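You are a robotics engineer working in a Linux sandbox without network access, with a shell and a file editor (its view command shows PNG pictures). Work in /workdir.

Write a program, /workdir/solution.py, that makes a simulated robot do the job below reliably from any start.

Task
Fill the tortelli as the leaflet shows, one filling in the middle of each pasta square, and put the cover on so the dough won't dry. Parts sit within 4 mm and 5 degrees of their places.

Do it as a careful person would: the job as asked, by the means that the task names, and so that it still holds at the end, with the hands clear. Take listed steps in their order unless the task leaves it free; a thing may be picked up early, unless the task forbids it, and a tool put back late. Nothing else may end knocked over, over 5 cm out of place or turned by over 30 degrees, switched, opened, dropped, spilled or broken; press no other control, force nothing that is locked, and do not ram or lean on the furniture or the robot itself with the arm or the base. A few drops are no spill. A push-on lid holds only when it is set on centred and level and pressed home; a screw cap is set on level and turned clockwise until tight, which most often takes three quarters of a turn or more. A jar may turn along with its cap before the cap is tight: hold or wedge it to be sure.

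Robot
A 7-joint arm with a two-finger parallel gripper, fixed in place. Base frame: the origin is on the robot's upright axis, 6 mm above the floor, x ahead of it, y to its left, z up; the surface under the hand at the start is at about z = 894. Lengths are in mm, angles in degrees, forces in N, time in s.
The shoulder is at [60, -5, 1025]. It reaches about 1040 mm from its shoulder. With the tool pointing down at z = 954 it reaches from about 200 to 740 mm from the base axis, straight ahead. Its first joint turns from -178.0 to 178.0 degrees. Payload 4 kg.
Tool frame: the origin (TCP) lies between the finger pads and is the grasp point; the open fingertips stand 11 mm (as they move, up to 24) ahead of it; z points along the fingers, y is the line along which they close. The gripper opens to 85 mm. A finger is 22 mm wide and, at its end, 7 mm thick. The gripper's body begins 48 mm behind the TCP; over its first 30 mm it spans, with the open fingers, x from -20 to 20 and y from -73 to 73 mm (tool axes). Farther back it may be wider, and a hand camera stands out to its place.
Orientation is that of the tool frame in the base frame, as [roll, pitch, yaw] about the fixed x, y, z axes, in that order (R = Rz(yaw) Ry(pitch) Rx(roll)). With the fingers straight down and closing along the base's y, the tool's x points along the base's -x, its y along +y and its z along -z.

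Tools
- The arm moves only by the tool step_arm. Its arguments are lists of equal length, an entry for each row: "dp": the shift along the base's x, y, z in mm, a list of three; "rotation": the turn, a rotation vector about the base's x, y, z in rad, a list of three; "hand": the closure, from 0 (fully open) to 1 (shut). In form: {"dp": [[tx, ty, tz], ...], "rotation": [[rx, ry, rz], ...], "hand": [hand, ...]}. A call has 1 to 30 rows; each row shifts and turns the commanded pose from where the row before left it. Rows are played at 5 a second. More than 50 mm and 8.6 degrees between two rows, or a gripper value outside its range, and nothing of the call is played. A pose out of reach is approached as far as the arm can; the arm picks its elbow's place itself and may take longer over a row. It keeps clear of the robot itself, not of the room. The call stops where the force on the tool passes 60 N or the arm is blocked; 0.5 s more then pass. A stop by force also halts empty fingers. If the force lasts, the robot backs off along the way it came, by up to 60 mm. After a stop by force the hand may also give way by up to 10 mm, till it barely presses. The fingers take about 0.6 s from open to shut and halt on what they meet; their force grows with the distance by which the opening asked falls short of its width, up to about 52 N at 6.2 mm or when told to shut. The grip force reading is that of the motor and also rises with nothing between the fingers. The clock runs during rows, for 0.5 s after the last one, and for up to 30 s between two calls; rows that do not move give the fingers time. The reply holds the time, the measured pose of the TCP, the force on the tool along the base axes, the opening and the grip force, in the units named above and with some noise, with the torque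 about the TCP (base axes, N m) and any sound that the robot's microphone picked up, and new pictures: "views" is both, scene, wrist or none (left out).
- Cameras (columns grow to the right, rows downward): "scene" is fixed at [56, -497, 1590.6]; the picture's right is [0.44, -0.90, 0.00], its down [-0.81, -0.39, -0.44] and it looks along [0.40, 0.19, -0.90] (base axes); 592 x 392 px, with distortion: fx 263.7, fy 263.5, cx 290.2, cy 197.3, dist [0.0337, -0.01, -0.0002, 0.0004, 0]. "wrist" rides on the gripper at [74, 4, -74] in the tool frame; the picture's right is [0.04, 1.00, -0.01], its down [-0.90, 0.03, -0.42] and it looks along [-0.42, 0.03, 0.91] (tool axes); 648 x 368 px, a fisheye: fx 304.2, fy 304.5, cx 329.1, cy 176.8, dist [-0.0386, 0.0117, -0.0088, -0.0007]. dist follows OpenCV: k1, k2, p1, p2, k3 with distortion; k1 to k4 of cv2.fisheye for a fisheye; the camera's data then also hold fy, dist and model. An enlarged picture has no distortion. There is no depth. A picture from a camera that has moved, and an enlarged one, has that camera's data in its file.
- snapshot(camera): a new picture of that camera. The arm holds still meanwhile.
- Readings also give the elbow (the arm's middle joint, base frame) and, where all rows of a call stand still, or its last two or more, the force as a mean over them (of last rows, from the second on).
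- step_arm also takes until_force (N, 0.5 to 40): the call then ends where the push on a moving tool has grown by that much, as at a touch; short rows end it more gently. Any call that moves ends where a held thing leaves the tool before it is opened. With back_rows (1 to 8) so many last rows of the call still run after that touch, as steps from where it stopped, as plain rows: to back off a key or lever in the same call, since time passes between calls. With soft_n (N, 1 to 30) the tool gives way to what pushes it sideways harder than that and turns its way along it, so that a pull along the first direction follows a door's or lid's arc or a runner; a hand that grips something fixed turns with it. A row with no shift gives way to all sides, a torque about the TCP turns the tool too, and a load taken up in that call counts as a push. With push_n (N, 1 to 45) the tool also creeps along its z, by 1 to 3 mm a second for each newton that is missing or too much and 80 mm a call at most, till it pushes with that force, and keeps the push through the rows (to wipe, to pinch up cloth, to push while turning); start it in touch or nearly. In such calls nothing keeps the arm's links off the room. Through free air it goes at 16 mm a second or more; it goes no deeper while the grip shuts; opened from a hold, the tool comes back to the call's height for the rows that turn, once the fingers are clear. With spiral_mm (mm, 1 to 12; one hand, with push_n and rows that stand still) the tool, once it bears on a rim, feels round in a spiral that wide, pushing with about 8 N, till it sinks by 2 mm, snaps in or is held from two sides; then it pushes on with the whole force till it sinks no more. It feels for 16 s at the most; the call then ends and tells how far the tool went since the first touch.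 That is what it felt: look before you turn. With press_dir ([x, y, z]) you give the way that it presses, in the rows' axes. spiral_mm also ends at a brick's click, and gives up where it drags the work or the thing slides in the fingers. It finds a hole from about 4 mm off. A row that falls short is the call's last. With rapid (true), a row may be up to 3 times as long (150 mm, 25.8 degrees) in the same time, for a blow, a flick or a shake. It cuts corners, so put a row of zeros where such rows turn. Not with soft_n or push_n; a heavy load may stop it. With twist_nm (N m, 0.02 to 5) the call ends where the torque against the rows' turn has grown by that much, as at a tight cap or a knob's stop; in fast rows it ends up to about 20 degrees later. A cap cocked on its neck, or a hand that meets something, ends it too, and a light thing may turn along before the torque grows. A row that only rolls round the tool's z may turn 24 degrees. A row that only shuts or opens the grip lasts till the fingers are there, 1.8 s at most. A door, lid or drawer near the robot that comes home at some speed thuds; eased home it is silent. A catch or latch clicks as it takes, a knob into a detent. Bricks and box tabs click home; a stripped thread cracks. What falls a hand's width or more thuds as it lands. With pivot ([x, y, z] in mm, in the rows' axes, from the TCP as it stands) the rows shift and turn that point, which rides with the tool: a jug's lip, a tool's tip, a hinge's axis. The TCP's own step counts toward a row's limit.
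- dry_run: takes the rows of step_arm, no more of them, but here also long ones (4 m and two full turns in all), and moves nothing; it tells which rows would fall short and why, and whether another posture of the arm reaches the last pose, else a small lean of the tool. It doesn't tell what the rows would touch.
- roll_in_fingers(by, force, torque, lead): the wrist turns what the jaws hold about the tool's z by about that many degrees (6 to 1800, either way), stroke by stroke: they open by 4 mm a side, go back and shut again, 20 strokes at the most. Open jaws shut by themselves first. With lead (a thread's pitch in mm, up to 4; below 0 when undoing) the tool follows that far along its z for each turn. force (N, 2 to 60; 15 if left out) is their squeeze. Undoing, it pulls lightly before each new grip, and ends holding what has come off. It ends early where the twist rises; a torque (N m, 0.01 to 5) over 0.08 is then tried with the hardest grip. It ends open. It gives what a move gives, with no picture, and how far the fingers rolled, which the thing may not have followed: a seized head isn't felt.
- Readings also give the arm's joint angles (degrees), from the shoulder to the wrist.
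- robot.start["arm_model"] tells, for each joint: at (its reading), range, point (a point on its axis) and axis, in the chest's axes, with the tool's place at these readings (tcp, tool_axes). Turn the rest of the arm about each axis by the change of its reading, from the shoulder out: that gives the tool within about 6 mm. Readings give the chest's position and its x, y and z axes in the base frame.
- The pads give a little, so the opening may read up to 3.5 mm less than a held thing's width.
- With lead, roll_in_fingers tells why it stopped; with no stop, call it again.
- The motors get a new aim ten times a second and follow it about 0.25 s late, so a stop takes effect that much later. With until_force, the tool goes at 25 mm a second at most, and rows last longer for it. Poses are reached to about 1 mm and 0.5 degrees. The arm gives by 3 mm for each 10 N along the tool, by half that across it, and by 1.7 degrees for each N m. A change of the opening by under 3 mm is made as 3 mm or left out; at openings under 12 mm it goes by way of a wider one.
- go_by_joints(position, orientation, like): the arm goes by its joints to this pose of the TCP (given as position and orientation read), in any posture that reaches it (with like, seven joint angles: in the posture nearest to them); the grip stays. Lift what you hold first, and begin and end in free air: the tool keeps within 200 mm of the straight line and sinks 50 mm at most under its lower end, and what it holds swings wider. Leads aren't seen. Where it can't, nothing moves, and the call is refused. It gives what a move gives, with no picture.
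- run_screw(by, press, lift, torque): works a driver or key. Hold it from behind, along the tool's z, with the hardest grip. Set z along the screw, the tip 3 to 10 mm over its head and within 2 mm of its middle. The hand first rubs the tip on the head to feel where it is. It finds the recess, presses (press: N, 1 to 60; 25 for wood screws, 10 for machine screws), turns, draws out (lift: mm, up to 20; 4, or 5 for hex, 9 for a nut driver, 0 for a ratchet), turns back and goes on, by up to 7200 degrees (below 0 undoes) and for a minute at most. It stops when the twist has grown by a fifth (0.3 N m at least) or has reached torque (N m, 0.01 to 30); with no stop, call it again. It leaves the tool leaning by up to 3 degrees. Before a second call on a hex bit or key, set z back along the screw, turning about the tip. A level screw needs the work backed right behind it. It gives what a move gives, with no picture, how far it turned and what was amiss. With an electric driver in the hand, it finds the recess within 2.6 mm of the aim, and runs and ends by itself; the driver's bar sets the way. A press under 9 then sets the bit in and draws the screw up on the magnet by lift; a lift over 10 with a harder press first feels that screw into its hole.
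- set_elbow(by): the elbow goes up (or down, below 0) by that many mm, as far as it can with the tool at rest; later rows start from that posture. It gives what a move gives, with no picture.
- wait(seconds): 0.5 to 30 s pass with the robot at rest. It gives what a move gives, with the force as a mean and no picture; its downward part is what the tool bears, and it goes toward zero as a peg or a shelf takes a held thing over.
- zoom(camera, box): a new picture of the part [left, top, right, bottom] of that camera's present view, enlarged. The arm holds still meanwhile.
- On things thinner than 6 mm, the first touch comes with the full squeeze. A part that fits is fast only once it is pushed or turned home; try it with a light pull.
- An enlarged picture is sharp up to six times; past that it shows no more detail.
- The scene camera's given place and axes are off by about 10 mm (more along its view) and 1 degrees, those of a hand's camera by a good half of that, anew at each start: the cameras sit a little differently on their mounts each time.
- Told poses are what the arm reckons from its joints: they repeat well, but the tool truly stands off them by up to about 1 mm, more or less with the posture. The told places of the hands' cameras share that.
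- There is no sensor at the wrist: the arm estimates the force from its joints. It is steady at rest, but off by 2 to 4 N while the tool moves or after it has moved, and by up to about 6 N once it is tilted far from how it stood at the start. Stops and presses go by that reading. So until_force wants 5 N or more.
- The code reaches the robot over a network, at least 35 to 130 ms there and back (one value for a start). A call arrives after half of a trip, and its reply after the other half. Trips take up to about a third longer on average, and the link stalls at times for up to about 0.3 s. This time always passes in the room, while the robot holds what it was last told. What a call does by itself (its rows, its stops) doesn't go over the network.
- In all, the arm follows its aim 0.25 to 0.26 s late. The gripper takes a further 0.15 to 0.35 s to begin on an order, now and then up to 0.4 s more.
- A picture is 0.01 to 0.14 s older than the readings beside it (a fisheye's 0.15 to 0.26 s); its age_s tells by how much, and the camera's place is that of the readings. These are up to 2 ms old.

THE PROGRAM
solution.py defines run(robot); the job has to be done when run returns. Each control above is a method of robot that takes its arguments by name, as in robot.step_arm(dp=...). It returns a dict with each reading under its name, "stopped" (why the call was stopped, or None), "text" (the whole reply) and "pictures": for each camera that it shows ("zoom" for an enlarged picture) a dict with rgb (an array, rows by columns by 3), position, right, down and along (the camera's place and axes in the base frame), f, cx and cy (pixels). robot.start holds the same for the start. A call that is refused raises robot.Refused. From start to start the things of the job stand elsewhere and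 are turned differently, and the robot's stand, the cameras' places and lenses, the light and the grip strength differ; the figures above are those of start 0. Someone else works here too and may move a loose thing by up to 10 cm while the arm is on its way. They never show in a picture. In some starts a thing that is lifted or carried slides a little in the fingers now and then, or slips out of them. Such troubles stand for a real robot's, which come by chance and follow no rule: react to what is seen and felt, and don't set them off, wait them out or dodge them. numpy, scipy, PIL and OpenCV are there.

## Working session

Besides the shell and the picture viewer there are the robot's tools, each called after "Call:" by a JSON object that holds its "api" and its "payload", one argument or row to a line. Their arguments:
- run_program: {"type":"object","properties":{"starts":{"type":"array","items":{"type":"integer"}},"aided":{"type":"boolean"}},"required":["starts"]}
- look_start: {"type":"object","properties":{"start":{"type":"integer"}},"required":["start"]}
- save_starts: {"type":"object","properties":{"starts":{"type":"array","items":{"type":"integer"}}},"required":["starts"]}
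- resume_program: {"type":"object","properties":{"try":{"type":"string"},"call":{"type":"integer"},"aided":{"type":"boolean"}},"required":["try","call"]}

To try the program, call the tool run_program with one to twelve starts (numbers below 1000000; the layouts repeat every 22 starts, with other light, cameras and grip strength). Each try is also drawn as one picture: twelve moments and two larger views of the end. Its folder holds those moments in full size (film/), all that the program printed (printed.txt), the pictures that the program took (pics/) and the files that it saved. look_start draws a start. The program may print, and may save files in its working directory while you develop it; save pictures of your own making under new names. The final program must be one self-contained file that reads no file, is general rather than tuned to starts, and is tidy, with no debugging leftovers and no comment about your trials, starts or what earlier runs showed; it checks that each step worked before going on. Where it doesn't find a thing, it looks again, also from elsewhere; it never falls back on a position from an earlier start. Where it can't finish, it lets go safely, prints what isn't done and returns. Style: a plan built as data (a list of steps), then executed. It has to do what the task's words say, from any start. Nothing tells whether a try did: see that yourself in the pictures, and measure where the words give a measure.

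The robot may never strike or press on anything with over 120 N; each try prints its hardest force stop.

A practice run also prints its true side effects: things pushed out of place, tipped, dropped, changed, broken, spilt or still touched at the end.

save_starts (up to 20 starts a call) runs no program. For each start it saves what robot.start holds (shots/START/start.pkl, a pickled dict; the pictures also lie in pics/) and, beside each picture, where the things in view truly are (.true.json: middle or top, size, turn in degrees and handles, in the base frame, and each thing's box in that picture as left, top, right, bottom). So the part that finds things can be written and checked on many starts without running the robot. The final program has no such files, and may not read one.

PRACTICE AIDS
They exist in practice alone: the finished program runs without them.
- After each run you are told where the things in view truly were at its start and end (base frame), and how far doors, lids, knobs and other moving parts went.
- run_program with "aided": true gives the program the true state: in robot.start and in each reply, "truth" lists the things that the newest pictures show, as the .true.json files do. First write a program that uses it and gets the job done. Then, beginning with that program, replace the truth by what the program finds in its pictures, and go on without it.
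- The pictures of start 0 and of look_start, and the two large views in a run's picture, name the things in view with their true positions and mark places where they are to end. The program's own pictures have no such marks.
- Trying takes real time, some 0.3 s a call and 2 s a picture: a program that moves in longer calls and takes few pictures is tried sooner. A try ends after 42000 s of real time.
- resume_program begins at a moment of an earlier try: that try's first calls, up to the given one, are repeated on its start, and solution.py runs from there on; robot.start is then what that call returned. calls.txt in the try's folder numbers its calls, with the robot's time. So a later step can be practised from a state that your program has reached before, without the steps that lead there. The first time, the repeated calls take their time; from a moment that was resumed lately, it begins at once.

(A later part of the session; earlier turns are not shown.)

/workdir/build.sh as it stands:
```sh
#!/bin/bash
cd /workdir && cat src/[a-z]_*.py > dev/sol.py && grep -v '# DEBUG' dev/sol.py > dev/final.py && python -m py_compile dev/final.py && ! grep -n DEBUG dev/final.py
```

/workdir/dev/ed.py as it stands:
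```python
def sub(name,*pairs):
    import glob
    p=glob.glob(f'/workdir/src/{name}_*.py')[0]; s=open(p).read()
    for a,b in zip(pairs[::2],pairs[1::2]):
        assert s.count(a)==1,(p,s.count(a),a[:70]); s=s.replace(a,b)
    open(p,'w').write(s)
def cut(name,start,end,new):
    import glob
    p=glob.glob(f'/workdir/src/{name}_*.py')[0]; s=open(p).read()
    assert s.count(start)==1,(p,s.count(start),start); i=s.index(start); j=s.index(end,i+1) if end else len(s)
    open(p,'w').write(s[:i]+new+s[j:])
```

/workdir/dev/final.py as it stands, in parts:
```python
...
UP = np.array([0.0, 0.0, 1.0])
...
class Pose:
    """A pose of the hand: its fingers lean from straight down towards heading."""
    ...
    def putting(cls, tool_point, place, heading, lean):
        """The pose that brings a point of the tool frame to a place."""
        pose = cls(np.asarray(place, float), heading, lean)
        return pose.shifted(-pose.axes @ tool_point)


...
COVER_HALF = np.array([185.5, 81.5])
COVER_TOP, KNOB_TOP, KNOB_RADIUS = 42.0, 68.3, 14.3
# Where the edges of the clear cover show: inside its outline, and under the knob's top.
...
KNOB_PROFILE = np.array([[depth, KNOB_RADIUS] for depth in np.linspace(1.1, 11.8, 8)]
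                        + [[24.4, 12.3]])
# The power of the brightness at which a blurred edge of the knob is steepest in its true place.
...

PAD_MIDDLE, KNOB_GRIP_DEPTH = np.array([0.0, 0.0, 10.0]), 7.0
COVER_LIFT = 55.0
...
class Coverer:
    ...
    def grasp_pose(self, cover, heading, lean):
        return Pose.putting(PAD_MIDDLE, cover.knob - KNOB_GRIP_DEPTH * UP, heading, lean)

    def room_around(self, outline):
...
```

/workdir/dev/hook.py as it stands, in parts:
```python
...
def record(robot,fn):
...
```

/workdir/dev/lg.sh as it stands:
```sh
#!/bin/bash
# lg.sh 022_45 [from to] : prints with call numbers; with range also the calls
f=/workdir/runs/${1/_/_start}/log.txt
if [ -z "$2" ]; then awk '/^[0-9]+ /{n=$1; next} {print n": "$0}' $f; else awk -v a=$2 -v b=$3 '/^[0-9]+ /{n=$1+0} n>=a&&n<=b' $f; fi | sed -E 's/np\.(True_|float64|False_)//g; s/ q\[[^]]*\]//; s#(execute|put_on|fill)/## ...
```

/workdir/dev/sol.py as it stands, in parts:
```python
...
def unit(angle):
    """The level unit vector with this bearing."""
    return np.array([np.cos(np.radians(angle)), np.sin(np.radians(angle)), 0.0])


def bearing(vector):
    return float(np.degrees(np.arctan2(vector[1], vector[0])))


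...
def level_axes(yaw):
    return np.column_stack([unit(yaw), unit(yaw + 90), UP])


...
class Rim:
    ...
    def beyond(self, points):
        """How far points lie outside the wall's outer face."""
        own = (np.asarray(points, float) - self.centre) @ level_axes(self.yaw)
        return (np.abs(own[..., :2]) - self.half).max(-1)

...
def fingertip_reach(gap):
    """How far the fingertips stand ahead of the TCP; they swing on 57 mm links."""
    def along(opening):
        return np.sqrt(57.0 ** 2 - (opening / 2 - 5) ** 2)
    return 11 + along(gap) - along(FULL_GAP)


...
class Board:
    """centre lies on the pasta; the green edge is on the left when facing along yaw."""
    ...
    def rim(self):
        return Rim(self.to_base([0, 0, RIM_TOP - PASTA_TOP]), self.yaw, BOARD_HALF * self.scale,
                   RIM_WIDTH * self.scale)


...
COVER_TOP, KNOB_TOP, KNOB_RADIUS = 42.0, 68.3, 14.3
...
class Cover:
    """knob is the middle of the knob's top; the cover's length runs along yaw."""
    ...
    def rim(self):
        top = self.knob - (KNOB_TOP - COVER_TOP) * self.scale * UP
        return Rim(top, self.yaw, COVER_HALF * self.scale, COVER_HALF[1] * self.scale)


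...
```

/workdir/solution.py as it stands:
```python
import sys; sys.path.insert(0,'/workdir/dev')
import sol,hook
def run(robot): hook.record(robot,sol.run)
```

```bash
cd /workdir && cp dev/final.py solution.py; python dev/ev.py 031 | cut -c1-250; for r in 135 142 145; do echo == $r; W=130 dev/lg.sh 031_$r | grep -vE "GRIP [0-9]|CAL|SIGHT" | tail -42; done
```

```text
114(L4) n271 GRASP:12 PLACED:10 KNOB:1 SEAT:1 LOOKAGAIN:1 GRIP:34 left:0 | fill 2.4 tilt 0 cover [1 0] -1d z7 t0 | Done:
127(L17) n254 GRASP:13 PLACED:12 KNOB:1 SEAT:1 GRIP:22 left:0 | fill 2.0 tilt 0 cover [0 0] 0d z6 t0 | Done:
135(L3) n356 GRASP:11 PLACED:11 KNOB:5 SEAT:1 GRIP:33 left:2 | fill 3.2 tilt 0 cover [0 0] 0d z6 t0 MOVED board 3 0 | Done:
140(L8) n285 GRASP:10 PLACED:10 KNOB:3 SEAT:1 GRIP:29 left:1 | fill 2.4 tilt 0 cover [2 0] 0d z6 t0 | Done:
141(L9) n268 GRASP:10 PLACED:10 KNOB:1 SEAT:1 GRIP:44 left:0 | fill 2.6 tilt 0 cover [0 1] 0d z6 t0 | Done:
142(L10) n340 GRASP:12 PLACED:10 LOST:1 KNOB:5 SEAT:1 GRIP:27 left:0 | fill 2.2 tilt 0 cover [0 1] 0d z5 t0 | Done:
143(L11) n262 GRASP:10 PLACED:10 KNOB:2 SEAT:1 GRIP:30 left:0 | fill 1.9 tilt 0 cover [-1 -1] 0d z6 t0 | Done:
144(L12) n272 GRASP:11 PLACED:10 KNOB:1 SEAT:1 GRIP:40 left:0 | fill 3.1 tilt 0 cover [1 0] 0d z6 t0 | Done:
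145(L13) n250 GRASP:12 PLACED:10 LOST:1 KNOB:1 SEAT:1 GRIP:26 left:0 | fill 1.3 tilt 0 cover [2 1] 0d z6 t0 MOVED board 6 0 | Done:
146(L14) n244 GRASP:11 PLACED:10 KNOB:1 SEAT:1 GRIP:31 left:0 | fill 2.5 tilt 0 cover [0 0] 0d z6 t0 | Done:
147(L15) n285 GRASP:11 PLACED:10 KNOB:3 SEAT:1 GRIP:24 left:1 | fill 2.5 tilt 0 cover [0 1] 0d z6 t0 | Done:
148(L16) n284 GRASP:12 PLACED:10 LOST:1 KNOB:2 SEAT:1 LOOKAGAIN:1 GRIP:32 left:0 | fill 2.8 tilt 0 cover [ 1 -1] -1d z6 t0 | Done:
== 135
116: PLACED [-1.2  0.4  0. ]
116: GRASP spinach ochre 5 [ 728.8 -115.1  893.9] 0 20 0 9
137: PLACED [-0.5  0.3  0. ]
137: GRASP spinach ochre 4 [ 698.3 -186.4  893.9] 80 10 0 12
152: PLACED [ 0.7 -1.2  0. ]
152: GRASP spinach ochre 3 [553.8 -45.5 893.9] -10 0 0 4
171: PLACED [-0.1 -2.   0. ]
171: GRASP spinach ochre 2 [487.3 -83.7 893.9] 0 0 0 0
188: PLACED [0.7 0.4 0. ]
188: GRASP spinach ochre 1 [497.  -27.3 893.9] -15 0 0 3
203: PLACED [-0.5 -0.2  0. ]
207: MISFILLED []
218: COVER [ 690.1 -746.4  956.2] 173.7 [ 0.  -0.2] 27.3
220: COVER [ 692.8 -747.9  956.2] 174.2 [-0.1  0.5] 27.7
220: KNOB -5 60 0
222: HOVER [-2.2 -0.4  0. ]
241: COVER [ 473.5 -730.1  956.2] 173.7 [ 0.2 -0.1] 26.6
243: COVER [ 474.4 -730.8  956.2] 173.6 [ 0.2 -0.1] 34.6
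243: KNOB 30 36 -63
245: HOVER [-0.1 -0.6  0. ]
263: COVER [ 507.1 -624.3  966. ] 154.6 [-4.8 -0.6] 16.7
265: COVER [ 507.  -626.4  966.4] 154.6 [-5.3 -0.5] 20.2
265: KNOB -10 32 19
267: HOVER [ 0.1 -1.1 -3.3]
274: DOWN [ 0.4 -0.2  5.3] -0.25
275: DOWN [-0.3 -0.2  6.2] -0.17
288: COVER [ 473.2 -728.2  956.2] 173.8 [ 0.2 -0.1] 26.5
290: COVER [ 474.  -729.4  956.2] 173.7 [ 0.2 -0.2] 34.3
294: MISFILLED [('spinach', 'ochre', 5)]
294: GRASP spinach ochre 5 [ 585.  -553.4  897. ] 0 20 0 38
309: PLACED [ 0.  -0.5  0. ]
309: KNOB 20 32 -63
311: HOVER [ 0.1 -0.1  0. ]
328: COVER [ 471.2 -713.8  956.2] 175.3 [0.1 0. ] 24.4
330: COVER [ 471.8 -715.1  956.2] 175.1 [ 0.2 -0.1] 35.2
334: MISFILLED []
334: KNOB 25 32 -64
336: HOVER [-0.2 -0.5  0. ]
342: HAND [-0.2 -0.2  0.4] -0.12 [0.4 0.4] 13.2 (85, 72, 85, , (0.0)) fix [ -0.3   1.7 -56. ] -0.21
344: DOWN [ 0.5  0.6 -0.7] -0.09
350: SEAT [ 0.   0.5 -0.3]
354: Done: the tortelli are filled and covered.
== 142
104: PLACED [-0.9  2.   0. ]
104: GRASP spinach green 1 [426.2 -78.1 907.8] 55 25 0 30
123: PLACED [-0.9 -0.7  0. ]
123: GRASP chickpea ochre 5 [633.4 -88.9 907.8] 0 10 0 6
136: PLACED [ 0.  -0.1  0. ]
136: GRASP chickpea ochre 4 [641.  -11.6 907.8] -90 5 0 11
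149: PLACED [-0.6 -0.   0. ]
149: GRASP chickpea ochre 3 [533.5 -15.2 907.8] 0 0 0 0
168: PLACED [-0.3  0.7  0. ]
168: GRASP chickpea ochre 2 [537.2 -89.4 907.8] 0 0 0 1
185: PLACED [-1.   0.8  0. ]
185: GRASP chickpea ochre 1 [434.2  -3.6 907.8] 0 0 0 0
189: GRASP chickpea ochre 1 [438.8  -6.1 907.8] 0 0 0 0
206: PLACED [-0.7  0.1  0. ]
210: MISFILLED []
221: COVER [ 563.9 -738.5  965. ] 19.8 [-0.3  0.5] 27.2
223: COVER [ 563.4 -737.9  965. ] 19.9 [ 0.8 -0.7] 22.5
223: KNOB 0 40 0
225: HOVER [ 1.4 -0.6  0. ]
243: COVER [ 477.9 -721.3  965. ] 21.2 [-0.3  0.3] 26.9
245: COVER [ 478.2 -720.5  965. ] 21.4 [-0.1  0.3] 30.3
245: KNOB -20 32 67
247: HOVER [0.2 0.1 0. ]
253: DOWN [-0.1 -0.2  0.2] -0.0
266: COVER [ 478.1 -721.6  965. ] 21.3 [-0.3  0.1] 27.7
268: COVER [ 478.3 -721.1  965. ] 21.1 [0.3 0.2] 28.4
272: MISFILLED []
272: KNOB 0 32 0
274: HOVER [0.4 0.1 0. ]
292: COVER [ 454.6 -726.3  965. ] 21.4 [-0.3  0.1] 28.0
294: COVER [ 454.7 -725.1  965. ] 21.2 [0.5 0.2] 27.6
294: KNOB 0 32 0
296: HOVER [ 0.4 -0.4  0. ]
314: COVER [ 405.5 -720.1  965. ] 21.1 [-0.3 -0.1] 26.1
316: COVER [ 405.5 -718.9  965. ] 20.8 [0.4 0.3] 29.3
316: KNOB -20 28 67
318: HOVER [0.3 0.2 0. ]
324: HAND [ 3.  -0.7 -0.1] 0.3 [-0.3  0.2] 16.6 (106, 98, 110, , (0.02)) fix [ -3.1   2.9 -55.9] -0.11
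326: HAND [-0.  -0.2  0.1] 0.43 [0.1 0.2] 12.1 (112, 112, 114, , (0.01)) fix [  0.5  -0.5 -56.1] -0.56
328: DOWN [ 0.5 -0.5 -0.3] 0.06
334: SEAT [ 0.6 -0.5 -0.4]
338: Done: the tortelli are filled and covered.
== 145
27: GRASP chickpea green 1 [ 752.2 -150.5  910.7] -35 10 0 11
46: PLACED [0.3 0.1 0. ]
46: GRASP chickpea green 2 [627.4 -85.2 910.7] -20 0 0 2
60: PLACED [-0.4  0.4  0. ]
60: GRASP chickpea green 3 [585.3   5.4 910.7] 0 0 0 0
73: PLACED [ 0.1 -0.4  0. ]
73: GRASP chickpea green 4 [645.2  53.1 910.7] 30 0 0 8
94: PLACED [-0.9  1.1  0. ]
94: GRASP chickpea green 5 [ 693.2 -199.5  910.7] -30 0 10 63
104: GRASP chickpea green 5 [ 698.2 -188.8  910.7] -20 0 0 6
119: PLACED [-0.9  0.3  0. ]
119: GRASP spinach ochre 1 [723.7 -84.1 910.7] 0 5 0 3
129: LOST 0.0
131: GRASP spinach ochre 1 [ 675.7 -138.3  910.7] 0 0 0 0
144: PLACED [-0.7 -0.   0. ]
144: GRASP spinach ochre 2 [725.8 -85.7 910.7] -20 5 0 4
161: PLACED [0.1 0.4 0. ]
161: GRASP spinach ochre 3 [682.5 -48.8 910.7] -35 0 0 4
178: PLACED [ 0.3 -0.9  0. ]
178: GRASP spinach ochre 4 [678.3  -8.4 910.7] 5 0 0 3
191: PLACED [-0.6  0.7  0. ]
191: GRASP spinach ochre 5 [614.3 -46.3 910.7] 0 0 0 0
208: PLACED [ 0.2 -0.   0. ]
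212: MISFILLED []
223: COVER [ 290.7 -657.6  970.5] 142.0 [ 0.2 -0.1] 22.9
225: COVER [ 288.8 -658.1  970.5] 142.1 [0. 0.] 41.2
225: KNOB 5 28 -3
227: HOVER [ 0.  -0.8  0. ]
234: HAND [-0.4  0.2 -1.7] 0.32 [0.6 1.4] 14.0 (105, 102, 105, , (0.0)) fix [  0.2   0.4 -53.9] -0.56
236: DOWN [ 1.1 -0.5  5. ] 0.06
237: DOWN [1.  0.2 4.2] 0.26
238: SPIRAL [-6.8 -5.3  0. ] -1.3
244: SEAT [-1.8 -0.1 -0.4]
248: Done: the tortelli are filled and covered.
```

```bash
cd /workdir && W=190 dev/lg.sh 031_135 246 255; W=190 dev/lg.sh 031_135 268 277;  W=190 dev/lg.sh 031_135 312 320; echo; W=190 dev/lg.sh 031_142 248 256; grep -E "^(250|251|252) " runs/031_start142/log.txt | cut -c1-200; W=190 dev/lg.sh 031_142 275 284; for r in 140 147; do W=130 dev/lg.sh 031_$r | grep -vE "GRIP [0-9]|CAL|SIGHT|GRASP|PLACED"; done
```

```text
246 pick/move t321.2 p[469.7,-727.3,985.9] F[-0.4,0.8,0.8] g85.2 
247 pick/feel t323.0 p[469.6,-728.9,956.7] F[0.9,0.2,2.0] g55.2 
248 pick/set_opening t324.8 p[468.8,-729.0,958.8] F[0.0,0.5,4.0] g27.6 
249 lift/haul/move t326.6 p[469.1,-729.0,1012.1] F[0.7,-0.8,-5.2] g27.6 
250 carry/haul/move t328.7 p[516.2,-579.0,1016.4] F[1.5,-0.2,1.3] g0.0  7: the held thing left the tool; the commanded pose is 
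251 put_down/release/set_opening t330.1 p[516.0,-579.3,1016.3] F[1.4,-0.4,1.4] g55.2 
252 release/rise/move t331.5 p[516.2,-578.9,1071.4] F[0.2,-0.8,-1.6] g85.2 
253 clear_board/locate/set_opening t332.2 p[516.3,-578.8,1071.5] F[0.2,-0.9,-1.7] g85.2 
254 locate/back_off/move t333.4 p[513.7,-574.9,1080.1] F[0.1,-0.3,0.2] g85.2 
255 back_off/overlook/swing/turn_joints t335.5 p[384.6,-410.0,1201.5] F[0.0,-2.3,1.0] g85.2 
268 clear_board/pick/move t348.4 p[504.6,-622.4,992.8] F[1.2,0.5,0.6] g85.2 
269 clear_board/pick/feel t350.2 p[504.9,-622.6,964.8] F[0.0,-1.4,2.9] g55.2 
270 clear_board/pick/set_opening t351.6 p[505.6,-623.1,967.3] F[-1.4,-1.8,2.5] g27.6 
271 lift/haul/move t353.3 p[504.5,-623.0,1019.3] F[1.2,-0.9,-5.2] g27.6 
272 carry/haul/move t355.3 p[471.5,-728.0,1015.9] F[-0.3,0.6,-2.6] g27.6 
273 put_down/lower/feel t357.5 p[471.6,-727.5,980.6] F[-0.1,-1.0,-3.8] g27.6 
274 put_down/lower/feel t360.5 p[471.9,-728.2,965.7] F[0.0,0.3,0.0] g27.6  12: FORCE
DOWN [ 0.4 -0.2  5.3] -0.25
275 put_down/lower/feel t361.7 p[471.2,-728.2,966.6] F[-0.9,0.4,-0.7] g27.6  3: FORCE
DOWN [-0.3 -0.2  6.2] -0.17
276 clear_board/put_down/release/set_opening t362.9 p[470.9,-728.1,966.9] F[1.3,-0.3,-0.3] g55.2 
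277 release/rise/move t364.4 p[471.5,-727.3,1021.1] F[0.6,0.6,-2.2] g85.2 
312 pick/move t408.0 p[471.0,-725.8,985.5] F[0.2,-1.7,1.5] g85.2 
313 pick/feel t409.8 p[469.6,-726.0,956.9] F[-1.6,-1.7,2.0] g55.2 
314 pick/set_opening t411.6 p[469.8,-725.9,959.0] F[1.6,-0.3,3.1] g27.6 
315 lift/haul/move t413.3 p[469.7,-726.8,1012.1] F[-0.1,-1.9,1.5] g0.0  6: the held thing left the tool; the commanded pose is 
316 put_down/release/set_opening t414.7 p[469.7,-726.8,1012.5] F[-0.2,-1.7,1.5] g55.6 
317 release/rise/move t416.5 p[469.0,-724.6,1043.6] F[-0.8,-0.5,-0.1] g85.2 
318 clear_board/locate/set_opening t417.3 p[469.1,-724.6,1043.5] F[-0.7,-0.4,-0.1] g85.2 
319 locate/back_off/move t418.6 p[454.4,-711.9,1079.8] F[-0.2,-0.7,1.4] g85.2 
320 back_off/overlook/swing/turn_joints t422.8 p[317.7,-454.6,1201.9] F[0.6,-0.6,0.1] g85.2 

248 pick/move t321.1 p[477.7,-715.0,995.4] F[1.1,0.6,0.2] g85.2 
249 pick/feel t323.0 p[477.9,-715.5,967.1] F[-0.3,0.8,1.4] g55.2 
250 pick/set_opening t324.9 p[477.9,-715.7,970.6] F[1.5,0.4,2.4] g25.7 
251 lift/haul/move t326.6 p[477.7,-715.2,1019.6] F[0.6,2.0,-4.0] g25.7 
252 put_down/lower/feel t328.6 p[477.5,-715.7,992.3] F[1.2,0.1,-3.1] g25.7 
253 put_down/lower/feel t332.1 p[477.6,-715.4,970.8] F[0.6,0.9,-0.9] g25.7  13: FORCE
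DOWN [-0.1 -0.2  0.2] -0.0
254 put_down/release/set_opening t333.2 p[477.6,-715.5,971.0] F[0.6,0.7,0.5] g55.5 
255 release/rise/move t334.6 p[477.6,-715.5,1025.4] F[0.3,0.9,-1.5] g85.2 
256 clear_board/locate/set_opening t335.4 p[477.7,-715.5,1025.3] F[0.2,0.9,-1.5] g85.2 
250 execute/put_on/pick/set_opening t324.9 p[477.9,-715.7,970.6] q[-51,60,16,32,-2,60,-24] F[1.5,0.4,2.4] g25.7 
251 lift/haul/move/play t326.6 p[477.7,-715.2,1019.6] q[-53,61,16,19,-2,71,-23] F[0.6,2.0,-4.0] g25.7 
252 put_down/lower/feel/play t328.6 p[477.5,-715.7,992.3] q[-52,60,16,27,-2,65,-23] F[1.2,0.1,-3.1] g25.7 
275 draw_near/pick/move t360.9 p[476.1,-716.9,993.6] F[-0.2,0.7,-1.0] g85.2 
276 draw_near/pick/feel t362.7 p[476.2,-716.3,967.2] F[0.3,0.1,0.5] g55.2 
277 draw_near/pick/set_opening t364.5 p[475.9,-716.7,970.7] F[-0.6,-0.4,2.1] g25.1 
278 draw_near/rise/move t365.7 p[476.0,-716.2,970.7] F[-0.9,0.1,1.7] g25.1 
279 draw_near/feel t367.4 p[456.5,-715.8,971.1] F[-0.2,-0.5,2.1] g25.7  6: FORCE
280 draw_near/put_down/release/set_opening t368.8 p[457.9,-716.0,968.8] F[0.5,0.5,-0.3] g55.5 
281 release/rise/move t370.1 p[458.1,-715.8,1023.8] F[0.5,0.7,-1.4] g85.2 
282 locate/set_opening t370.9 p[457.9,-715.8,1024.3] F[0.6,0.6,-1.2] g85.2 
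283 locate/back_off/move t372.3 p[439.5,-684.1,1094.2] F[0.0,0.5,-1.2] g85.2 
284 back_off/overlook/swing/turn_joints t375.2 p[315.3,-455.7,1201.9] F[0.8,-0.1,0.0] g85.2 
201: MISFILLED []
212: COVER [ 706.8 -708.7  959.1] 174.4 [-0.4 -0.4] 22.7
214: COVER [ 707.  -708.7  959.1] 174.4 [-0.4 -0.1] 20.3
214: KNOB -5 56 0
216: HOVER [-0.2  0.4  0. ]
223: DOWN [ 1.1 -0.8  0.1] -0.0
236: COVER [ 541.2 -688.   959.1] 174.7 [-0.2 -0.2] 23.4
238: COVER [ 541.4 -688.4  959.1] 174.5 [ 0.  -0.7] 25.2
238: KNOB -15 32 43
240: HOVER [0.1 0.1 0. ]
257: COVER [ 543.5 -691.9  959.1] 172.2 [-0.1 -0.2] 23.3
259: COVER [ 543.8 -691.8  959.1] 171.9 [ 0.  -0.8] 23.5
263: MISFILLED []
263: KNOB -10 32 46
265: HOVER [ 0.3 -0.   0. ]
271: HAND [ 0.6 -0.  -0.5] 0.03 [-0.1  0.5] 14.9 (97, 94, 100, , (0.04)) fix [ -2.    0.5 -54.9] -0.18
273: DOWN [ 0.6  0.2 -0.2] 0.21
279: SEAT [ 0.2  0.9 -0.6]
283: Done: the tortelli are filled and covered.
200: MISFILLED []
211: COVER [ 662.2 -741.5  958.2] 165.4 [ 0.1 -0.4] 28.9
213: COVER [ 661.6 -740.7  958.2] 165.4 [ 0.2 -0.4] 24.3
213: KNOB -5 52 0
215: HOVER [ 1.3 -0.7  0. ]
222: DOWN [-0.3 -0.9  0.1] -0.07
235: COVER [ 503.8 -712.   958.2] 165.2 [ 0.4 -0.4] 20.6
237: COVER [ 503.8 -710.8  958.2] 165.5 [ 0.1 -0.2] 30.5
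237: KNOB 20 32 -65
239: HOVER [ 0.2 -0.6  0. ]
256: COVER [ 505.6 -714.8  958.2] 163.4 [ 0.4 -0.4] 20.7
258: COVER [ 506.  -713.7  958.2] 163.6 [ 0.2 -0.2] 31.1
262: MISFILLED []
262: KNOB 30 36 -63
264: HOVER [-0.3 -0.7  0. ]
270: HAND [-0.4 -0.5 -0.2] -0.13 [0.1 0.1] 14.3 (81, 81, 81, , (0.0)) fix [ -1.2  -0.3 -55.8] 0.05
272: DOWN [ 0.2  0.1 -0.3] -0.05
279: SEAT [ 0.6 -0.3 -0.5]
283: Done: the tortelli are filled and covered.
```

```bash
cd /workdir && grep -E "^(24[3-6]) " runs/031_start140/log.txt | cut -c1-180;  grep -E "^(24[2-5]) " runs/031_start147/log.txt | cut -c1-180; cd dev; cat > lifts.py <<'E'
import pickle,numpy as np,glob,sys
from sol import *
for r in sorted(sum([glob.glob(f'../runs/{a}_start*') for a in sys.argv[1:]],[])):
    try: d=pickle.load(open(f'{r}/data.pkl','rb'))
    except Exception: continue
    C=d['calls']; o=[]; grips=0
    for n,c in enumerate(C):
        if 'lift' in c['stack'] and 'lift' not in C[n-1]['stack']:
            q=C[n-1]['reply']; p=np.array(q['position']); A=Rotation.from_euler('xyz',q['orientation'],degrees=True).as_matrix()
            lean=np.degrees(np.arccos(-A[2,2])); ev=''
            m=n
            while m<len(C) and 'release' not in C[m]['stack']:
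                s=C[m]['reply'].get('stopped') or ''
                if 'left the tool' in s: ev+=' DROP@'+('lift' if 'lift' in C[m]['stack'] else 'carry')
                m+=1
            o.append('[%d r%d l%d F%.0f up%.0f%s]'%(n+1,np.hypot(p[0]-60,p[1]+5),lean,q['grip_force'],c['reply']['position'][2]-p[2],ev))
    print(r[8:],' '.join(o))
E
python lifts.py 022 023 025 026 031
```

```text
243 execute/put_on/pick/set_opening t332.5 p[539.4,-683.8,961.1] q[-48,60,14,32,-3,58,-17] F[0.9,-2.5,0.8] g25.9 
244 lift/haul/move/play t334.0 p[539.4,-683.2,1016.7] q[-49,61,14,20,-3,69,-17] F[-0.6,-1.4,-0.5] g0.0 stopped in row 6: the held thing left the tool; the commanded pose is 
245 put_on/put_down/release/set_opening t335.4 p[539.3,-683.4,1016.4] q[-49,61,14,20,-3,69,-17] F[-0.4,-1.6,-0.5] g55.7 
246 release/rise/move/play t337.6 p[537.8,-681.4,1057.0] q[-51,65,17,2,-7,82,-17] F[0.2,-2.5,-1.2] g85.1 
242 execute/put_on/pick/set_opening t317.5 p[500.2,-707.5,960.7] q[-64,61,-5,30,-10,60,28] F[1.6,-1.8,0.6] g28.8 
243 lift/haul/move/play t319.0 p[499.6,-707.6,1014.5] q[-63,63,-4,16,-10,72,25] F[1.7,-2.6,-1.9] g0.0 stopped in row 6: the held thing left the tool; the commanded pose is 
244 put_on/put_down/release/set_opening t320.4 p[499.5,-707.6,1014.5] q[-64,63,-4,16,-10,72,25] F[2.0,-2.9,-2.2] g55.6 
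245 release/rise/move/play t322.2 p[499.1,-705.4,1045.1] q[-63,66,-2,2,-10,82,24] F[1.7,-2.8,-2.2] g85.3 
022_start44 [232 r666 l27 F80 up55]
022_start45 [376 r772 l28 F97 up55] [426 r532 l28 F97 up55] [461 r774 l27 F97 up55] [515 r533 l28 F95 up55] [609 r772 l27 F98 up55] [663 r533 l28 F98 up55] [691 r771 l28 F94 up54] [748 r530 l28 F97 up55] [776 r773 l28 F97 up54] [827 r531 l27 F98 up55] [855 r774 l28 F97 up55] [911 r532 l27 F98 up56] [939 r775 l27 F95 up55] [994 r531 l28 F97 up55] [1022 r775 l27 F97 up55] [1099 r530 l27 F98 up55] [1152 r532 l27 F98 up55] [1202 r531 l28 F98 up55] [1252 r532 l28 F98 up56] [1306 r531 l28 F98 up55] [1356 r531 l28 F98 up55]
022_start47 [447 r826 l32 F41 up55 DROP@lift] [472 r823 l32 F41 up54] [489 r653 l28 F41 up55] [506 r654 l28 F41 up55] [523 r654 l28 F40 up55] [552 r655 l32 F40 up55] [580 r824 l32 F40 up54] [598 r654 l28 F41 up55 DROP@lift] [619 r655 l31 F41 up55] [647 r825 l32 F41 up54] [665 r652 l27 F40 up54] [694 r656 l31 F41 up55] [723 r823 l31 F41 up54]
022_start51 [220 r828 l31 F54 up55]
023_start100 [230 r819 l31 F56 up55]
023_start101 [228 r687 l28 F86 up53]
023_start102 [218 r686 l28 F93 up55]
023_start103 [244 r831 l35 F37 up54]
023_start104 [298 r828 l36 F21 up54] [317 r618 l31 F21 up55] [345 r829 l36 F21 up54] [370 r614 l28 F21 up55]
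023_start105 [220 r814 l28 F93 up53]
023_start45 [250 r771 l27 F98 up55]
023_start47 [224 r827 l32 F41 up54]
025_start108 [229 r830 l35 F78 up54]
025_start109 [233 r828 l31 F34 up55]
025_start110 [240 r666 l28 F75 up55]
025_start112 [418 r827 l32 F41 up52] [435 r670 l28 F41 up55] [452 r669 l28 F41 up55] [469 r668 l27 F41 up54] [488 r667 l28 F40 up54]
025_start114 [268 r835 l32 F39 up54]
025_start115 [268 r831 l32 F86 up53]
025_start116 [267 r828 l31 F65 up55]
025_start117 [294 r829 l32 F27 up55]
025_start118 [256 r830 l32 F72 up52]
025_start119 [276 r845 l36 F54 up52]
025_start120 [222 r824 l32 F57 up51]
025_start121 [284 r832 l32 F44 up54]
026_start112 [248 r826 l32 F41 up52]
026_start114 [313 r835 l32 F38 up55]
026_start122 [255 r818 l32 F47 up55]
026_start123 [218 r688 l28 F51 up51]
026_start126 [239 r826 l32 F60 up53]
026_start127 [259 r814 l28 F48 up54] [276 r631 l27 F48 up54] [293 r632 l28 F48 up55] [312 r630 l28 F48 up55]
026_start133 [281 r772 l28 F94 up55]
026_start135 [254 r829 l32 F89 up53] [274 r650 l28 F89 up54] [300 r655 l35 F89 up54] [506 r828 l32 F88 up54]
031_start114 [252 r835 l31 F39 up55]
031_start127 [238 r815 l28 F48 up52]
031_start135 [249 r831 l36 F86 up53 DROP@carry] [271 r761 l31 F89 up52] [315 r829 l32 F89 up53 DROP@lift] [340 r816 l32 F89 up53]
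031_start140 [244 r831 l31 F84 up56 DROP@lift] [269 r835 l31 F86 up55]
031_start141 [251 r846 l36 F42 up52]
031_start142 [251 r824 l32 F37 up49] [322 r789 l27 F37 up50]
031_start143 [245 r825 l32 F70 up54]
031_start144 [255 r817 l32 F56 up55]
031_start145 [231 r688 l28 F34 up54]
031_start146 [227 r686 l27 F81 up54]
031_start147 [243 r829 l31 F38 up54 DROP@lift] [268 r833 l35 F38 up54]
031_start148 [267 r828 l35 F83 up54]
```

```bash
cd /workdir/dev; cat > /tmp/x.py <<'E'
import pickle,numpy as np,glob,sys
from sol import *
for r in sorted(glob.glob('../runs/031_start*')+glob.glob('../runs/026_start*')):
    d=pickle.load(open(f'{r}/data.pkl','rb')); C=d['calls']; o=[]; b=Board(**d['notes']['board'])
    for n,c in enumerate(C):
        if c['stack'][-2:]==['pick','set_opening'] and c['kw']['hand']==[1.0] and 'put_on' in c['stack']:
            q=c['reply']; p=np.array(q['position']); A=Rotation.from_euler('xyz',q['orientation'],degrees=True).as_matrix()
            lean=np.degrees(np.arccos(-A[2,2])); low=(p+A@[-11,0,fingertip_reach(28)])[2]
            if np.hypot(*(p-b.centre)[:2])>100: o.append('[l%d push%.1f depth/s %.1f]'%(lean,p[2]-C[n-1]['reply']['position'][2],(b.table+KNOB_TOP*b.scale-low)/b.scale))
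    print(r[8:],'%.2f'%b.scale,' '.join(o[:4]))
E
PYTHONPATH=.:$PYTHONPATH python /tmp/x.py
```

```text
026_start112 0.90 [l60 push0.9 depth/s 24.6] [l32 push2.4 depth/s 25.6]
026_start114 1.02 [l32 push0.5 depth/s 24.0]
026_start122 0.99 [l32 push0.2 depth/s 25.3]
026_start123 0.94 [l28 push3.8 depth/s 22.5]
026_start126 0.98 [l52 push0.9 depth/s 24.5] [l32 push1.6 depth/s 24.0]
026_start127 0.93 [l28 push1.1 depth/s 25.9]
026_start133 0.97 [l28 push0.6 depth/s 25.5]
026_start135 0.97 [l60 push1.2 depth/s 24.1] [l32 push2.3 depth/s 24.9] [l32 push1.8 depth/s 25.3]
031_start114 1.01 [l31 push0.1 depth/s 25.2]
031_start127 0.92 [l28 push2.5 depth/s 24.6]
031_start135 0.97 [l59 push0.5 depth/s 24.6] [l36 push2.1 depth/s 24.3] [l32 push2.1 depth/s 24.4] [l32 push1.5 depth/s 24.2]
031_start140 0.93 [l55 push0.5 depth/s 26.7] [l31 push0.3 depth/s 26.5] [l31 push-0.2 depth/s 27.6]
031_start141 0.91 [l36 push3.1 depth/s 24.5]
031_start142 0.90 [l40 push3.2 depth/s 23.3] [l32 push3.5 depth/s 23.3] [l32 push3.5 depth/s 23.2] [l32 push3.5 depth/s 23.2]
031_start143 0.98 [l44 push1.0 depth/s 25.4] [l32 push0.0 depth/s 25.5]
031_start144 0.99 [l32 push-0.8 depth/s 25.4]
031_start145 0.93 [l28 push1.3 depth/s 24.5]
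031_start146 0.97 [l27 push1.0 depth/s 24.8]
031_start147 1.01 [l52 push0.5 depth/s 23.6] [l31 push1.5 depth/s 23.7] [l35 push1.3 depth/s 24.2]
031_start148 0.98 [l51 push0.6 depth/s 25.3] [l35 push0.2 depth/s 25.2]
```

```bash
cd /workdir/dev && cat > /tmp/x.py <<'E'
from ed import *
sub('j','PAD_MIDDLE, KNOB_GRIP_DEPTH = np.array([0.0, 0.0, 10.0]), 7.0','PAD_MIDDLE, PAD_OVERHANG = np.array([0.0, 0.0, 10.0]), 20.0',
'''        return Pose.putting(PAD_MIDDLE, cover.knob - KNOB_GRIP_DEPTH * UP, heading, lean)
''','''        """The pose in which the shut pads hold the knob's head and stay clear of its flange."""
        depth = FLANGE_DEPTH * self.scale - PAD_OVERHANG
        return Pose.putting(PAD_MIDDLE, cover.knob - depth * UP, heading, lean)
''')
sub('f','COVER_TOP, KNOB_TOP, KNOB_RADIUS = 42.0, 68.3, 14.3','COVER_TOP, KNOB_TOP, KNOB_RADIUS, FLANGE_DEPTH = 42.0, 68.3, 14.3, 24.4','[[24.4, 12.3]]','[[FLANGE_DEPTH, 12.3]]')
E
PYTHONPATH=.:$PYTHONPATH python /tmp/x.py; sed -i 's/KNOB_GRIP_DEPTH/5/' held.py; cd ..; ./build.sh; awk 'length>100' dev/final.py; cat dev/ev.py; cat > /tmp/y.py <<'E'
import glob,json,pickle,collections
c=collections.Counter()
for f in glob.glob('/workdir/shots/*/pics/*.true.json'):
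    j=json.load(open(f)); j=j if isinstance(j,list) else j.get('things',j)
    for t in j:
        if 'frozen' in t['name'] or 'cover' in t['name']: c[(t['name'],t.get('tilt'))]+=1
print(c)
E
python /tmp/y.py; cat src/e_fillings.py
```

```text
"""Evaluate aided runs from the last truth seen of each thing."""
from load import *
import re,collections
def ev(path):
    R=Run(path); first={}; last={}; F=None
    for r in [R.start]+[c['reply'] for c in R.calls]:
        if not r.get('pictures'): continue
        for t in r.get('truth') or []:
            if 'frozen' not in t['name']: first.setdefault(t['name'],t); last[t['name']]=t
        f=[t for t in r.get('truth') or [] if 'frozen' in t['name']]
        if len(f)==10: F=f
    log=open(path+'/log.txt').read(); P=[l for l in log.splitlines() if not re.match(r'\d+ ',l)]
    cnt=collections.Counter(' '.join(l.split()[:2]) if l.startswith('NO') else l.split()[0] for l in P if l.strip())
    o=f"{R.start_no}(L{R.start_no%22}) n{len(R.calls)} "+' '.join(f'{k}:{cnt[k]}' for k in('GRASP','PLACED','NO GRIP','LOST','KNOB','SEAT','TROUBLE','REFUSED','LOOKAGAIN','UNDERCOVER','GRIP') if cnt[k])+f" left:{log.count('left the tool')}"
    if F and R.notes:
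        B=last['lined tortelli board']; b=Board(np.array(B['centre']),B['yaw'],B['size'][0]/390); C=last['clear pasta cover']
        e=[min(flat_distance(t['centre'],b.square(edge,n)) for t in F if kind in t['name']) for kind,edge in R.notes['steps'] for n in range(1,6)]
        o+=f" | fill {max(e):.1f} tilt {max(t['tilt'] for t in F)} cover {b.to_own(C['centre'])[:2].round().astype(int)} {wrap(C['yaw']-B['yaw'],180):.0f}d z{C['foot_top_z'][0]-B['foot_top_z'][0]:.0f} t{C['tilt']}"
        for k in first:
            d,a=flat_distance(first[k]['centre'],last[k]['centre']),wrap(first[k]['yaw']-last[k]['yaw'])
            if 'cover' not in k and (d>3 or abs(a)>2): o+=f" MOVED {k.split()[-1]} {d:.0f} {a:.0f}"
    print(o,'|',P[-1][:5] if P[-1].startswith('Done') else P[-1][:90])
for path in sorted(glob.glob(f'/workdir/runs/{sys.argv[1]}_start*')): ev(path)
Counter({('frozen spinach filling', 0): 400, ('frozen chickpea filling', 0): 400, ('clear pasta cover', 0): 80})
# ----------------------------------------------- the fillings and their tray

# From above a filling looks like a ball whose centre lies FILLING_HEART over its foot.
FILLING_RADIUS, FILLING_HEART = 15.0, 6.0
TRAY_FLOOR, TRAY_RIM_TOP, TRAY_WALL = 4.0, 12.5, 3.5
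TRAY_LENGTHS, TRAY_WIDTHS = (235, 350), (120, 190)


@dataclass(eq=False)
class Filling:
    kind: str
    foot: np.ndarray


def kind_masks(values):
    red, yellow = values[..., 1], values[..., 2]
    return {"spinach": (red < -0.08) & (yellow > 0.15),
            "chickpea": (red > -0.04) & (red < 0.21) & (yellow > 0.27) & (yellow < 0.82)}


def outline_filling(picture, heart, radius):
    """The kind of the filling that shows near heart and the ray to its centre, or None."""
    directions, steps = spokes(np.arange(0, 360, 7.5)), np.arange(0.3, 1.42, 0.03) * radius
    for _ in range(2):
        plane = picture.plane_through(heart)
        values, seen = picture.sample(heart + steps[:, None] * (directions @ plane)[:, None],
                                      picture.tints)
        hues = np.stack([values[..., 1], np.exp(-values[..., 2])], -1)
        unlike = np.linalg.norm(hues - np.median(hues[:, :8], (0, 1)), axis=2)
        found, strength = peaks(gaussian_filter1d(unlike, 2, axis=1, order=1), steps)
        clear = seen.all(1) & (strength > 0.008)
        if clear.sum() < 28:
            return None
        shift, size, agreeing = fit_circle(found[clear, None] * directions[clear], radius,
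                                           max(1.0, picture.mm_per_pixel(heart)))
        heart = heart + shift @ plane
    own = np.median(values[:, :12], (0, 1))
    DEBUG.update(size=size/radius, agreeing=agreeing, own=own)  # DEBUG
    kinds = [kind for kind, fits in kind_masks(own).items() if fits]
    if kinds and agreeing >= 26 and 0.85 < size / radius < 1.15:
        return kinds[0], normalised(heart - picture.origin)
    return None


DEBUG = {}  # DEBUG
def find_fillings(picture, scale, floor_at, likely=()):
    """The fillings in a picture; floor_at gives the height of what lies under a place."""
    radius, heart, pitch = FILLING_RADIUS * scale, FILLING_HEART * scale, 2.0
    z = floor_at(picture.origin) + heart
    reach = 1.3 * (picture.origin[2] - z)
    points = plane_grid(at_height(picture.origin, z), unit(0), unit(90), reach, reach, pitch)
    values, seen = picture.sample(points, picture.tints)
    guesses = []
    for mask in kind_masks(values).values():
        mask = smooth_mask(mask & seen, cv2.MORPH_CLOSE, 3).astype(np.uint8)
        depth = cv2.GaussianBlur(cv2.distanceTransform(mask, cv2.DIST_L2, 5), (0, 0), 1) * pitch
        is_peak = depth == cv2.dilate(depth, np.ones((9, 9)))
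        guesses += list(points[is_peak & (depth > 0.45 * radius) & (depth < 1.4 * radius)])
    fillings = []
    for guess in guesses[:60] + [place + heart * UP for place in likely]:
        if any(flat_distance(guess, other.foot) < radius for other in fillings):
            continue
        outline = outline_filling(picture, guess, radius)
        if outline:
            kind, ray = outline
            foot = meet_level(picture.origin, ray, floor_at(guess) + heart) - heart * UP
            if all(flat_distance(foot, other.foot) > radius for other in fillings):
                fillings.append(Filling(kind, foot))
    return fillings


def disc_tints(picture, heart, radius):
    """The tints that show within a radius of a point, as far as they are in sight."""
    disc = np.linspace(0.3, 1, 4)[:, None, None] * radius * spokes(np.arange(0, 360, 20))
    values, seen = picture.sample(heart + disc @ picture.plane_through(heart), picture.tints)
    return values[seen]


def kind_shown(picture, foot):
    """The kind of filling whose colour shows over a place, or None."""
    seen = disc_tints(picture, foot + FILLING_HEART * UP, 0.6 * FILLING_RADIUS)
    return next((kind for kind, fits in kind_masks(seen).items()
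                 if fits.sum() > 0.8 * max(len(seen), 15)), None)


def shows_pasta(picture, foot):
    """Has a square's middle the colour of the pasta around it? This tells under the cover too."""
    heart = foot + FILLING_HEART * UP
    middle, around = (disc_tints(picture, heart, share * FILLING_RADIUS) for share in (0.7, 2.0))
    if len(middle) < 50 or len(around) < 50:
        return False
    _, red, yellow = np.percentile(around, 80, axis=0)
    alike = (middle[:, 1] > red - 0.04) & (middle[:, 2] > 0.85 * yellow)
    return yellow > 0.25 and alike.mean() > 0.3


def best_pair(profile, offsets, spans):
    """The two offsets, a span apart, at which a profile is highest, and their score."""
    apart = offsets[None, :] - offsets[:, None]
    strength = np.sqrt(np.maximum(profile, 0))
    scores = np.outer(strength, strength) * ((apart > spans[0]) & (apart < spans[1]))
    return offsets[list(np.unravel_index(scores.argmax(), scores.shape))], scores.max()


def find_tray(picture, near, table):
    """The tray's rim, which shows as a thin dark and yellowish line, or None."""
    pitch, reach = 1.5, 270
    offsets = np.arange(-reach, reach + pitch / 2, pitch)
    centre = at_height(near, table + TRAY_RIM_TOP)
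    values, seen = picture.sample(plane_grid(centre, unit(0), unit(90), reach, reach, pitch),
                                  picture.tints)
    lines = cv2.morphologyEx(values[..., 2] - 0.3 * values[..., 0], cv2.MORPH_TOPHAT,
                             cv2.getStructuringElement(cv2.MORPH_ELLIPSE, (11, 11)))
    lines = (np.clip(lines - 0.03, 0, 0.25) * seen).astype(np.float32)

    def rectangle(yaw):
        turn = cv2.getRotationMatrix2D((reach / pitch,) * 2, float(yaw), 1)
        turned = cv2.warpAffine(lines, turn, lines.shape)
        sides, _ = best_pair(turned[:, np.abs(offsets) < 130].mean(1), offsets, TRAY_WIDTHS)
        along = turned[(offsets > sides[0]) & (offsets < sides[1])].sum(0) * pitch / 150
        ends, end_score = best_pair(along, offsets, TRAY_LENGTHS)
        across = turned[:, (offsets > ends[0]) & (offsets < ends[1])].sum(1) * pitch / 290
        sides, side_score = best_pair(across, offsets, TRAY_WIDTHS)
        return np.sqrt(side_score * end_score), yaw, (along, ends), (across, sides)

    def outer_face(profile, line, outward):
        places = line + outward * np.arange(0, 9, 0.25)
        heights = np.interp(places, offsets, profile)
        return places[np.argmax(heights < 0.6 * heights[0])]

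    yaw = max(map(rectangle, np.arange(0, 180, 2)))[1]
    score, yaw, *both = max(map(rectangle, yaw + np.arange(-2, 2.1, 0.25)))
    if score < 0.08:
        return None
    faces = np.array([[outer_face(profile, line, outward) for line, outward in zip(pair, (-1, 1))]
                      for profile, pair in both])
    return Rim(centre + level_axes(yaw)[:, :2] @ faces.mean(1), yaw,
               (faces[:, 1] - faces[:, 0]) / 2 + 1, TRAY_WALL)
```

```bash
cd /workdir/dev; cat > jumps.py <<'E'
import pickle,numpy as np,glob,sys,re
for r in sorted(sum([glob.glob(f'../runs/{a}_start*') for a in sys.argv[1:]],[])):
    try: d=pickle.load(open(f'{r}/data.pkl','rb'))
    except Exception: continue
    last={}; o=[]; path=[]
    for n,q in enumerate([d['start']]+[c['reply'] for c in d['calls']]):
        if 'position' in q: path.append((n,np.array(q['position'])))
        if not q.get('pictures'): continue
        T=q.get('truth') or []
        for name in {t['name'] for t in T}:
            L=[t for t in T if t['name']==name]
            if 'frozen' in name and len(L)<5 or 'nut' in name: continue
            for i,t in enumerate(L):
                c=np.array(t['centre'])
                if (name,i) in last:
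                    m,p=last[name,i]
                    if np.linalg.norm(c-p)>8 and not any(k>=m and np.linalg.norm(x-p)<60 for k,x in path): o.append(f'{name[-14:]} {m}-{n} {np.linalg.norm(c-p):.0f}')
                last[name,i]=n,c
    if o: print(r[8:],o[:6])
E
python jumps.py 018 019 020 021 022 023 025 026 031
```

```text
022_start47 ['ickpea filling 37-39 261', 'ickpea filling 39-42 117', 'ickpea filling 42-45 209', 'ickpea filling 45-47 476', 'ickpea filling 47-49 263', 'ickpea filling 49-52 116']
023_start104 ['pinach filling 42-44 267', 'pinach filling 44-46 268']
025_start109 ['pinach filling 72-74 369']
025_start112 ['ickpea filling 473-480 10']
025_start117 ['ickpea filling 210-212 66']
025_start119 ['pinach filling 42-44 30', 'ickpea filling 69-71 305']
025_start121 ['pinach filling 28-30 36']
026_start114 ['ickpea filling 172-174 392', 'ickpea filling 174-176 262', 'ickpea filling 177-179 261']
026_start122 ['ickpea filling 161-163 418']
026_start126 ['pinach filling 36-38 271', 'pinach filling 38-40 271', 'ickpea filling 62-64 85', 'ickpea filling 118-120 477']
026_start127 ['ickpea filling 37-39 246', 'ickpea filling 39-41 246']
026_start133 ['pinach filling 75-77 269']
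026_start135 ['pinach filling 126-128 72', 'pinach filling 270-276 12', 'pinach filling 270-276 10', 'pinach filling 270-276 14', 'pinach filling 270-276 17', 'pinach filling 270-276 15']
031_start114 ['ickpea filling 143-145 262', 'ickpea filling 146-148 260']
031_start135 ['pinach filling 129-131 471', 'pinach filling 144-146 340']
031_start142 ['pinach filling 51-53 45', 'ickpea filling 198-200 295']
031_start144 ['ickpea filling 149-151 505', 'ickpea filling 184-186 393']
031_start145 ['ickpea filling 53-55 389']
031_start148 ['pinach filling 37-39 504', 'pinach filling 40-42 269', 'pinach filling 42-44 269']
```

```bash
cd /workdir; cat > dev/injectsolution.py <<'E'
import sys; sys.path.insert(0,'/workdir/dev')
import sol,hook,numpy as np
from sol import *
def run(robot):
    rng=np.random.default_rng(int(abs(robot.start['pictures']['scene']['position'][0])*100))
    cnt={}; saved=[]
    def mover(centre):
        d=rng.uniform(40,100)*unit(bearing(-centre)+rng.uniform(-100,100)); a=rng.uniform(-12,12)
        print('INJECT',d.round(),round(a))
        return (lambda p: centre+d+level_axes(a)@(p-centre)),a
    def board(s):
        b=s.bench; m,a=mover(b.board.centre)
        for f in b.fillings:
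            if b.board.rim.beyond(f.foot)<0: f.foot=m(f.foot)
        b.board=Board(m(b.board.centre),b.board.yaw+a,b.board.scale)
    def tray(s):
        b=s.bench
        if not b.tray: return
        m,a=mover(b.tray.centre)
        for f in b.fillings:
            if b.tray.beyond(f.foot)<0: f.foot=m(f.foot)
        b.tray=replace(b.tray,centre=m(b.tray.centre),yaw=b.tray.yaw+a)
    def cover(s):
        m,a=mover(s.cover.knob); s.cover=Cover(m(s.cover.knob),s.cover.yaw+a,s.scale)
    def wrap_(cls,name,when,act):
        f=getattr(cls,name); saved.append((cls,name,f)); key=(cls,name,act)
        def g(s,*a,**k):
            cnt[key]=cnt.get(key,0)+1
            if cnt[key]==when: print('AT',cls.__name__,name,act.__name__,end=' '); act(s)
            return f(s,*a,**k)
        setattr(cls,name,g)
    wrap_(Filler,'carry',rng.integers(2,6),board)
    wrap_(Filler,'choose',rng.integers(7,10),tray)
    wrap_(Coverer,'pick',1,cover)
    wrap_(Coverer,'line_up',1,board)
    try: hook.record(robot,sol.run)
    finally:
        for cls,name,f in saved[::-1]: setattr(cls,name,f)
E
cp dev/injectsolution.py solution.py
```

```text
(no output)
```

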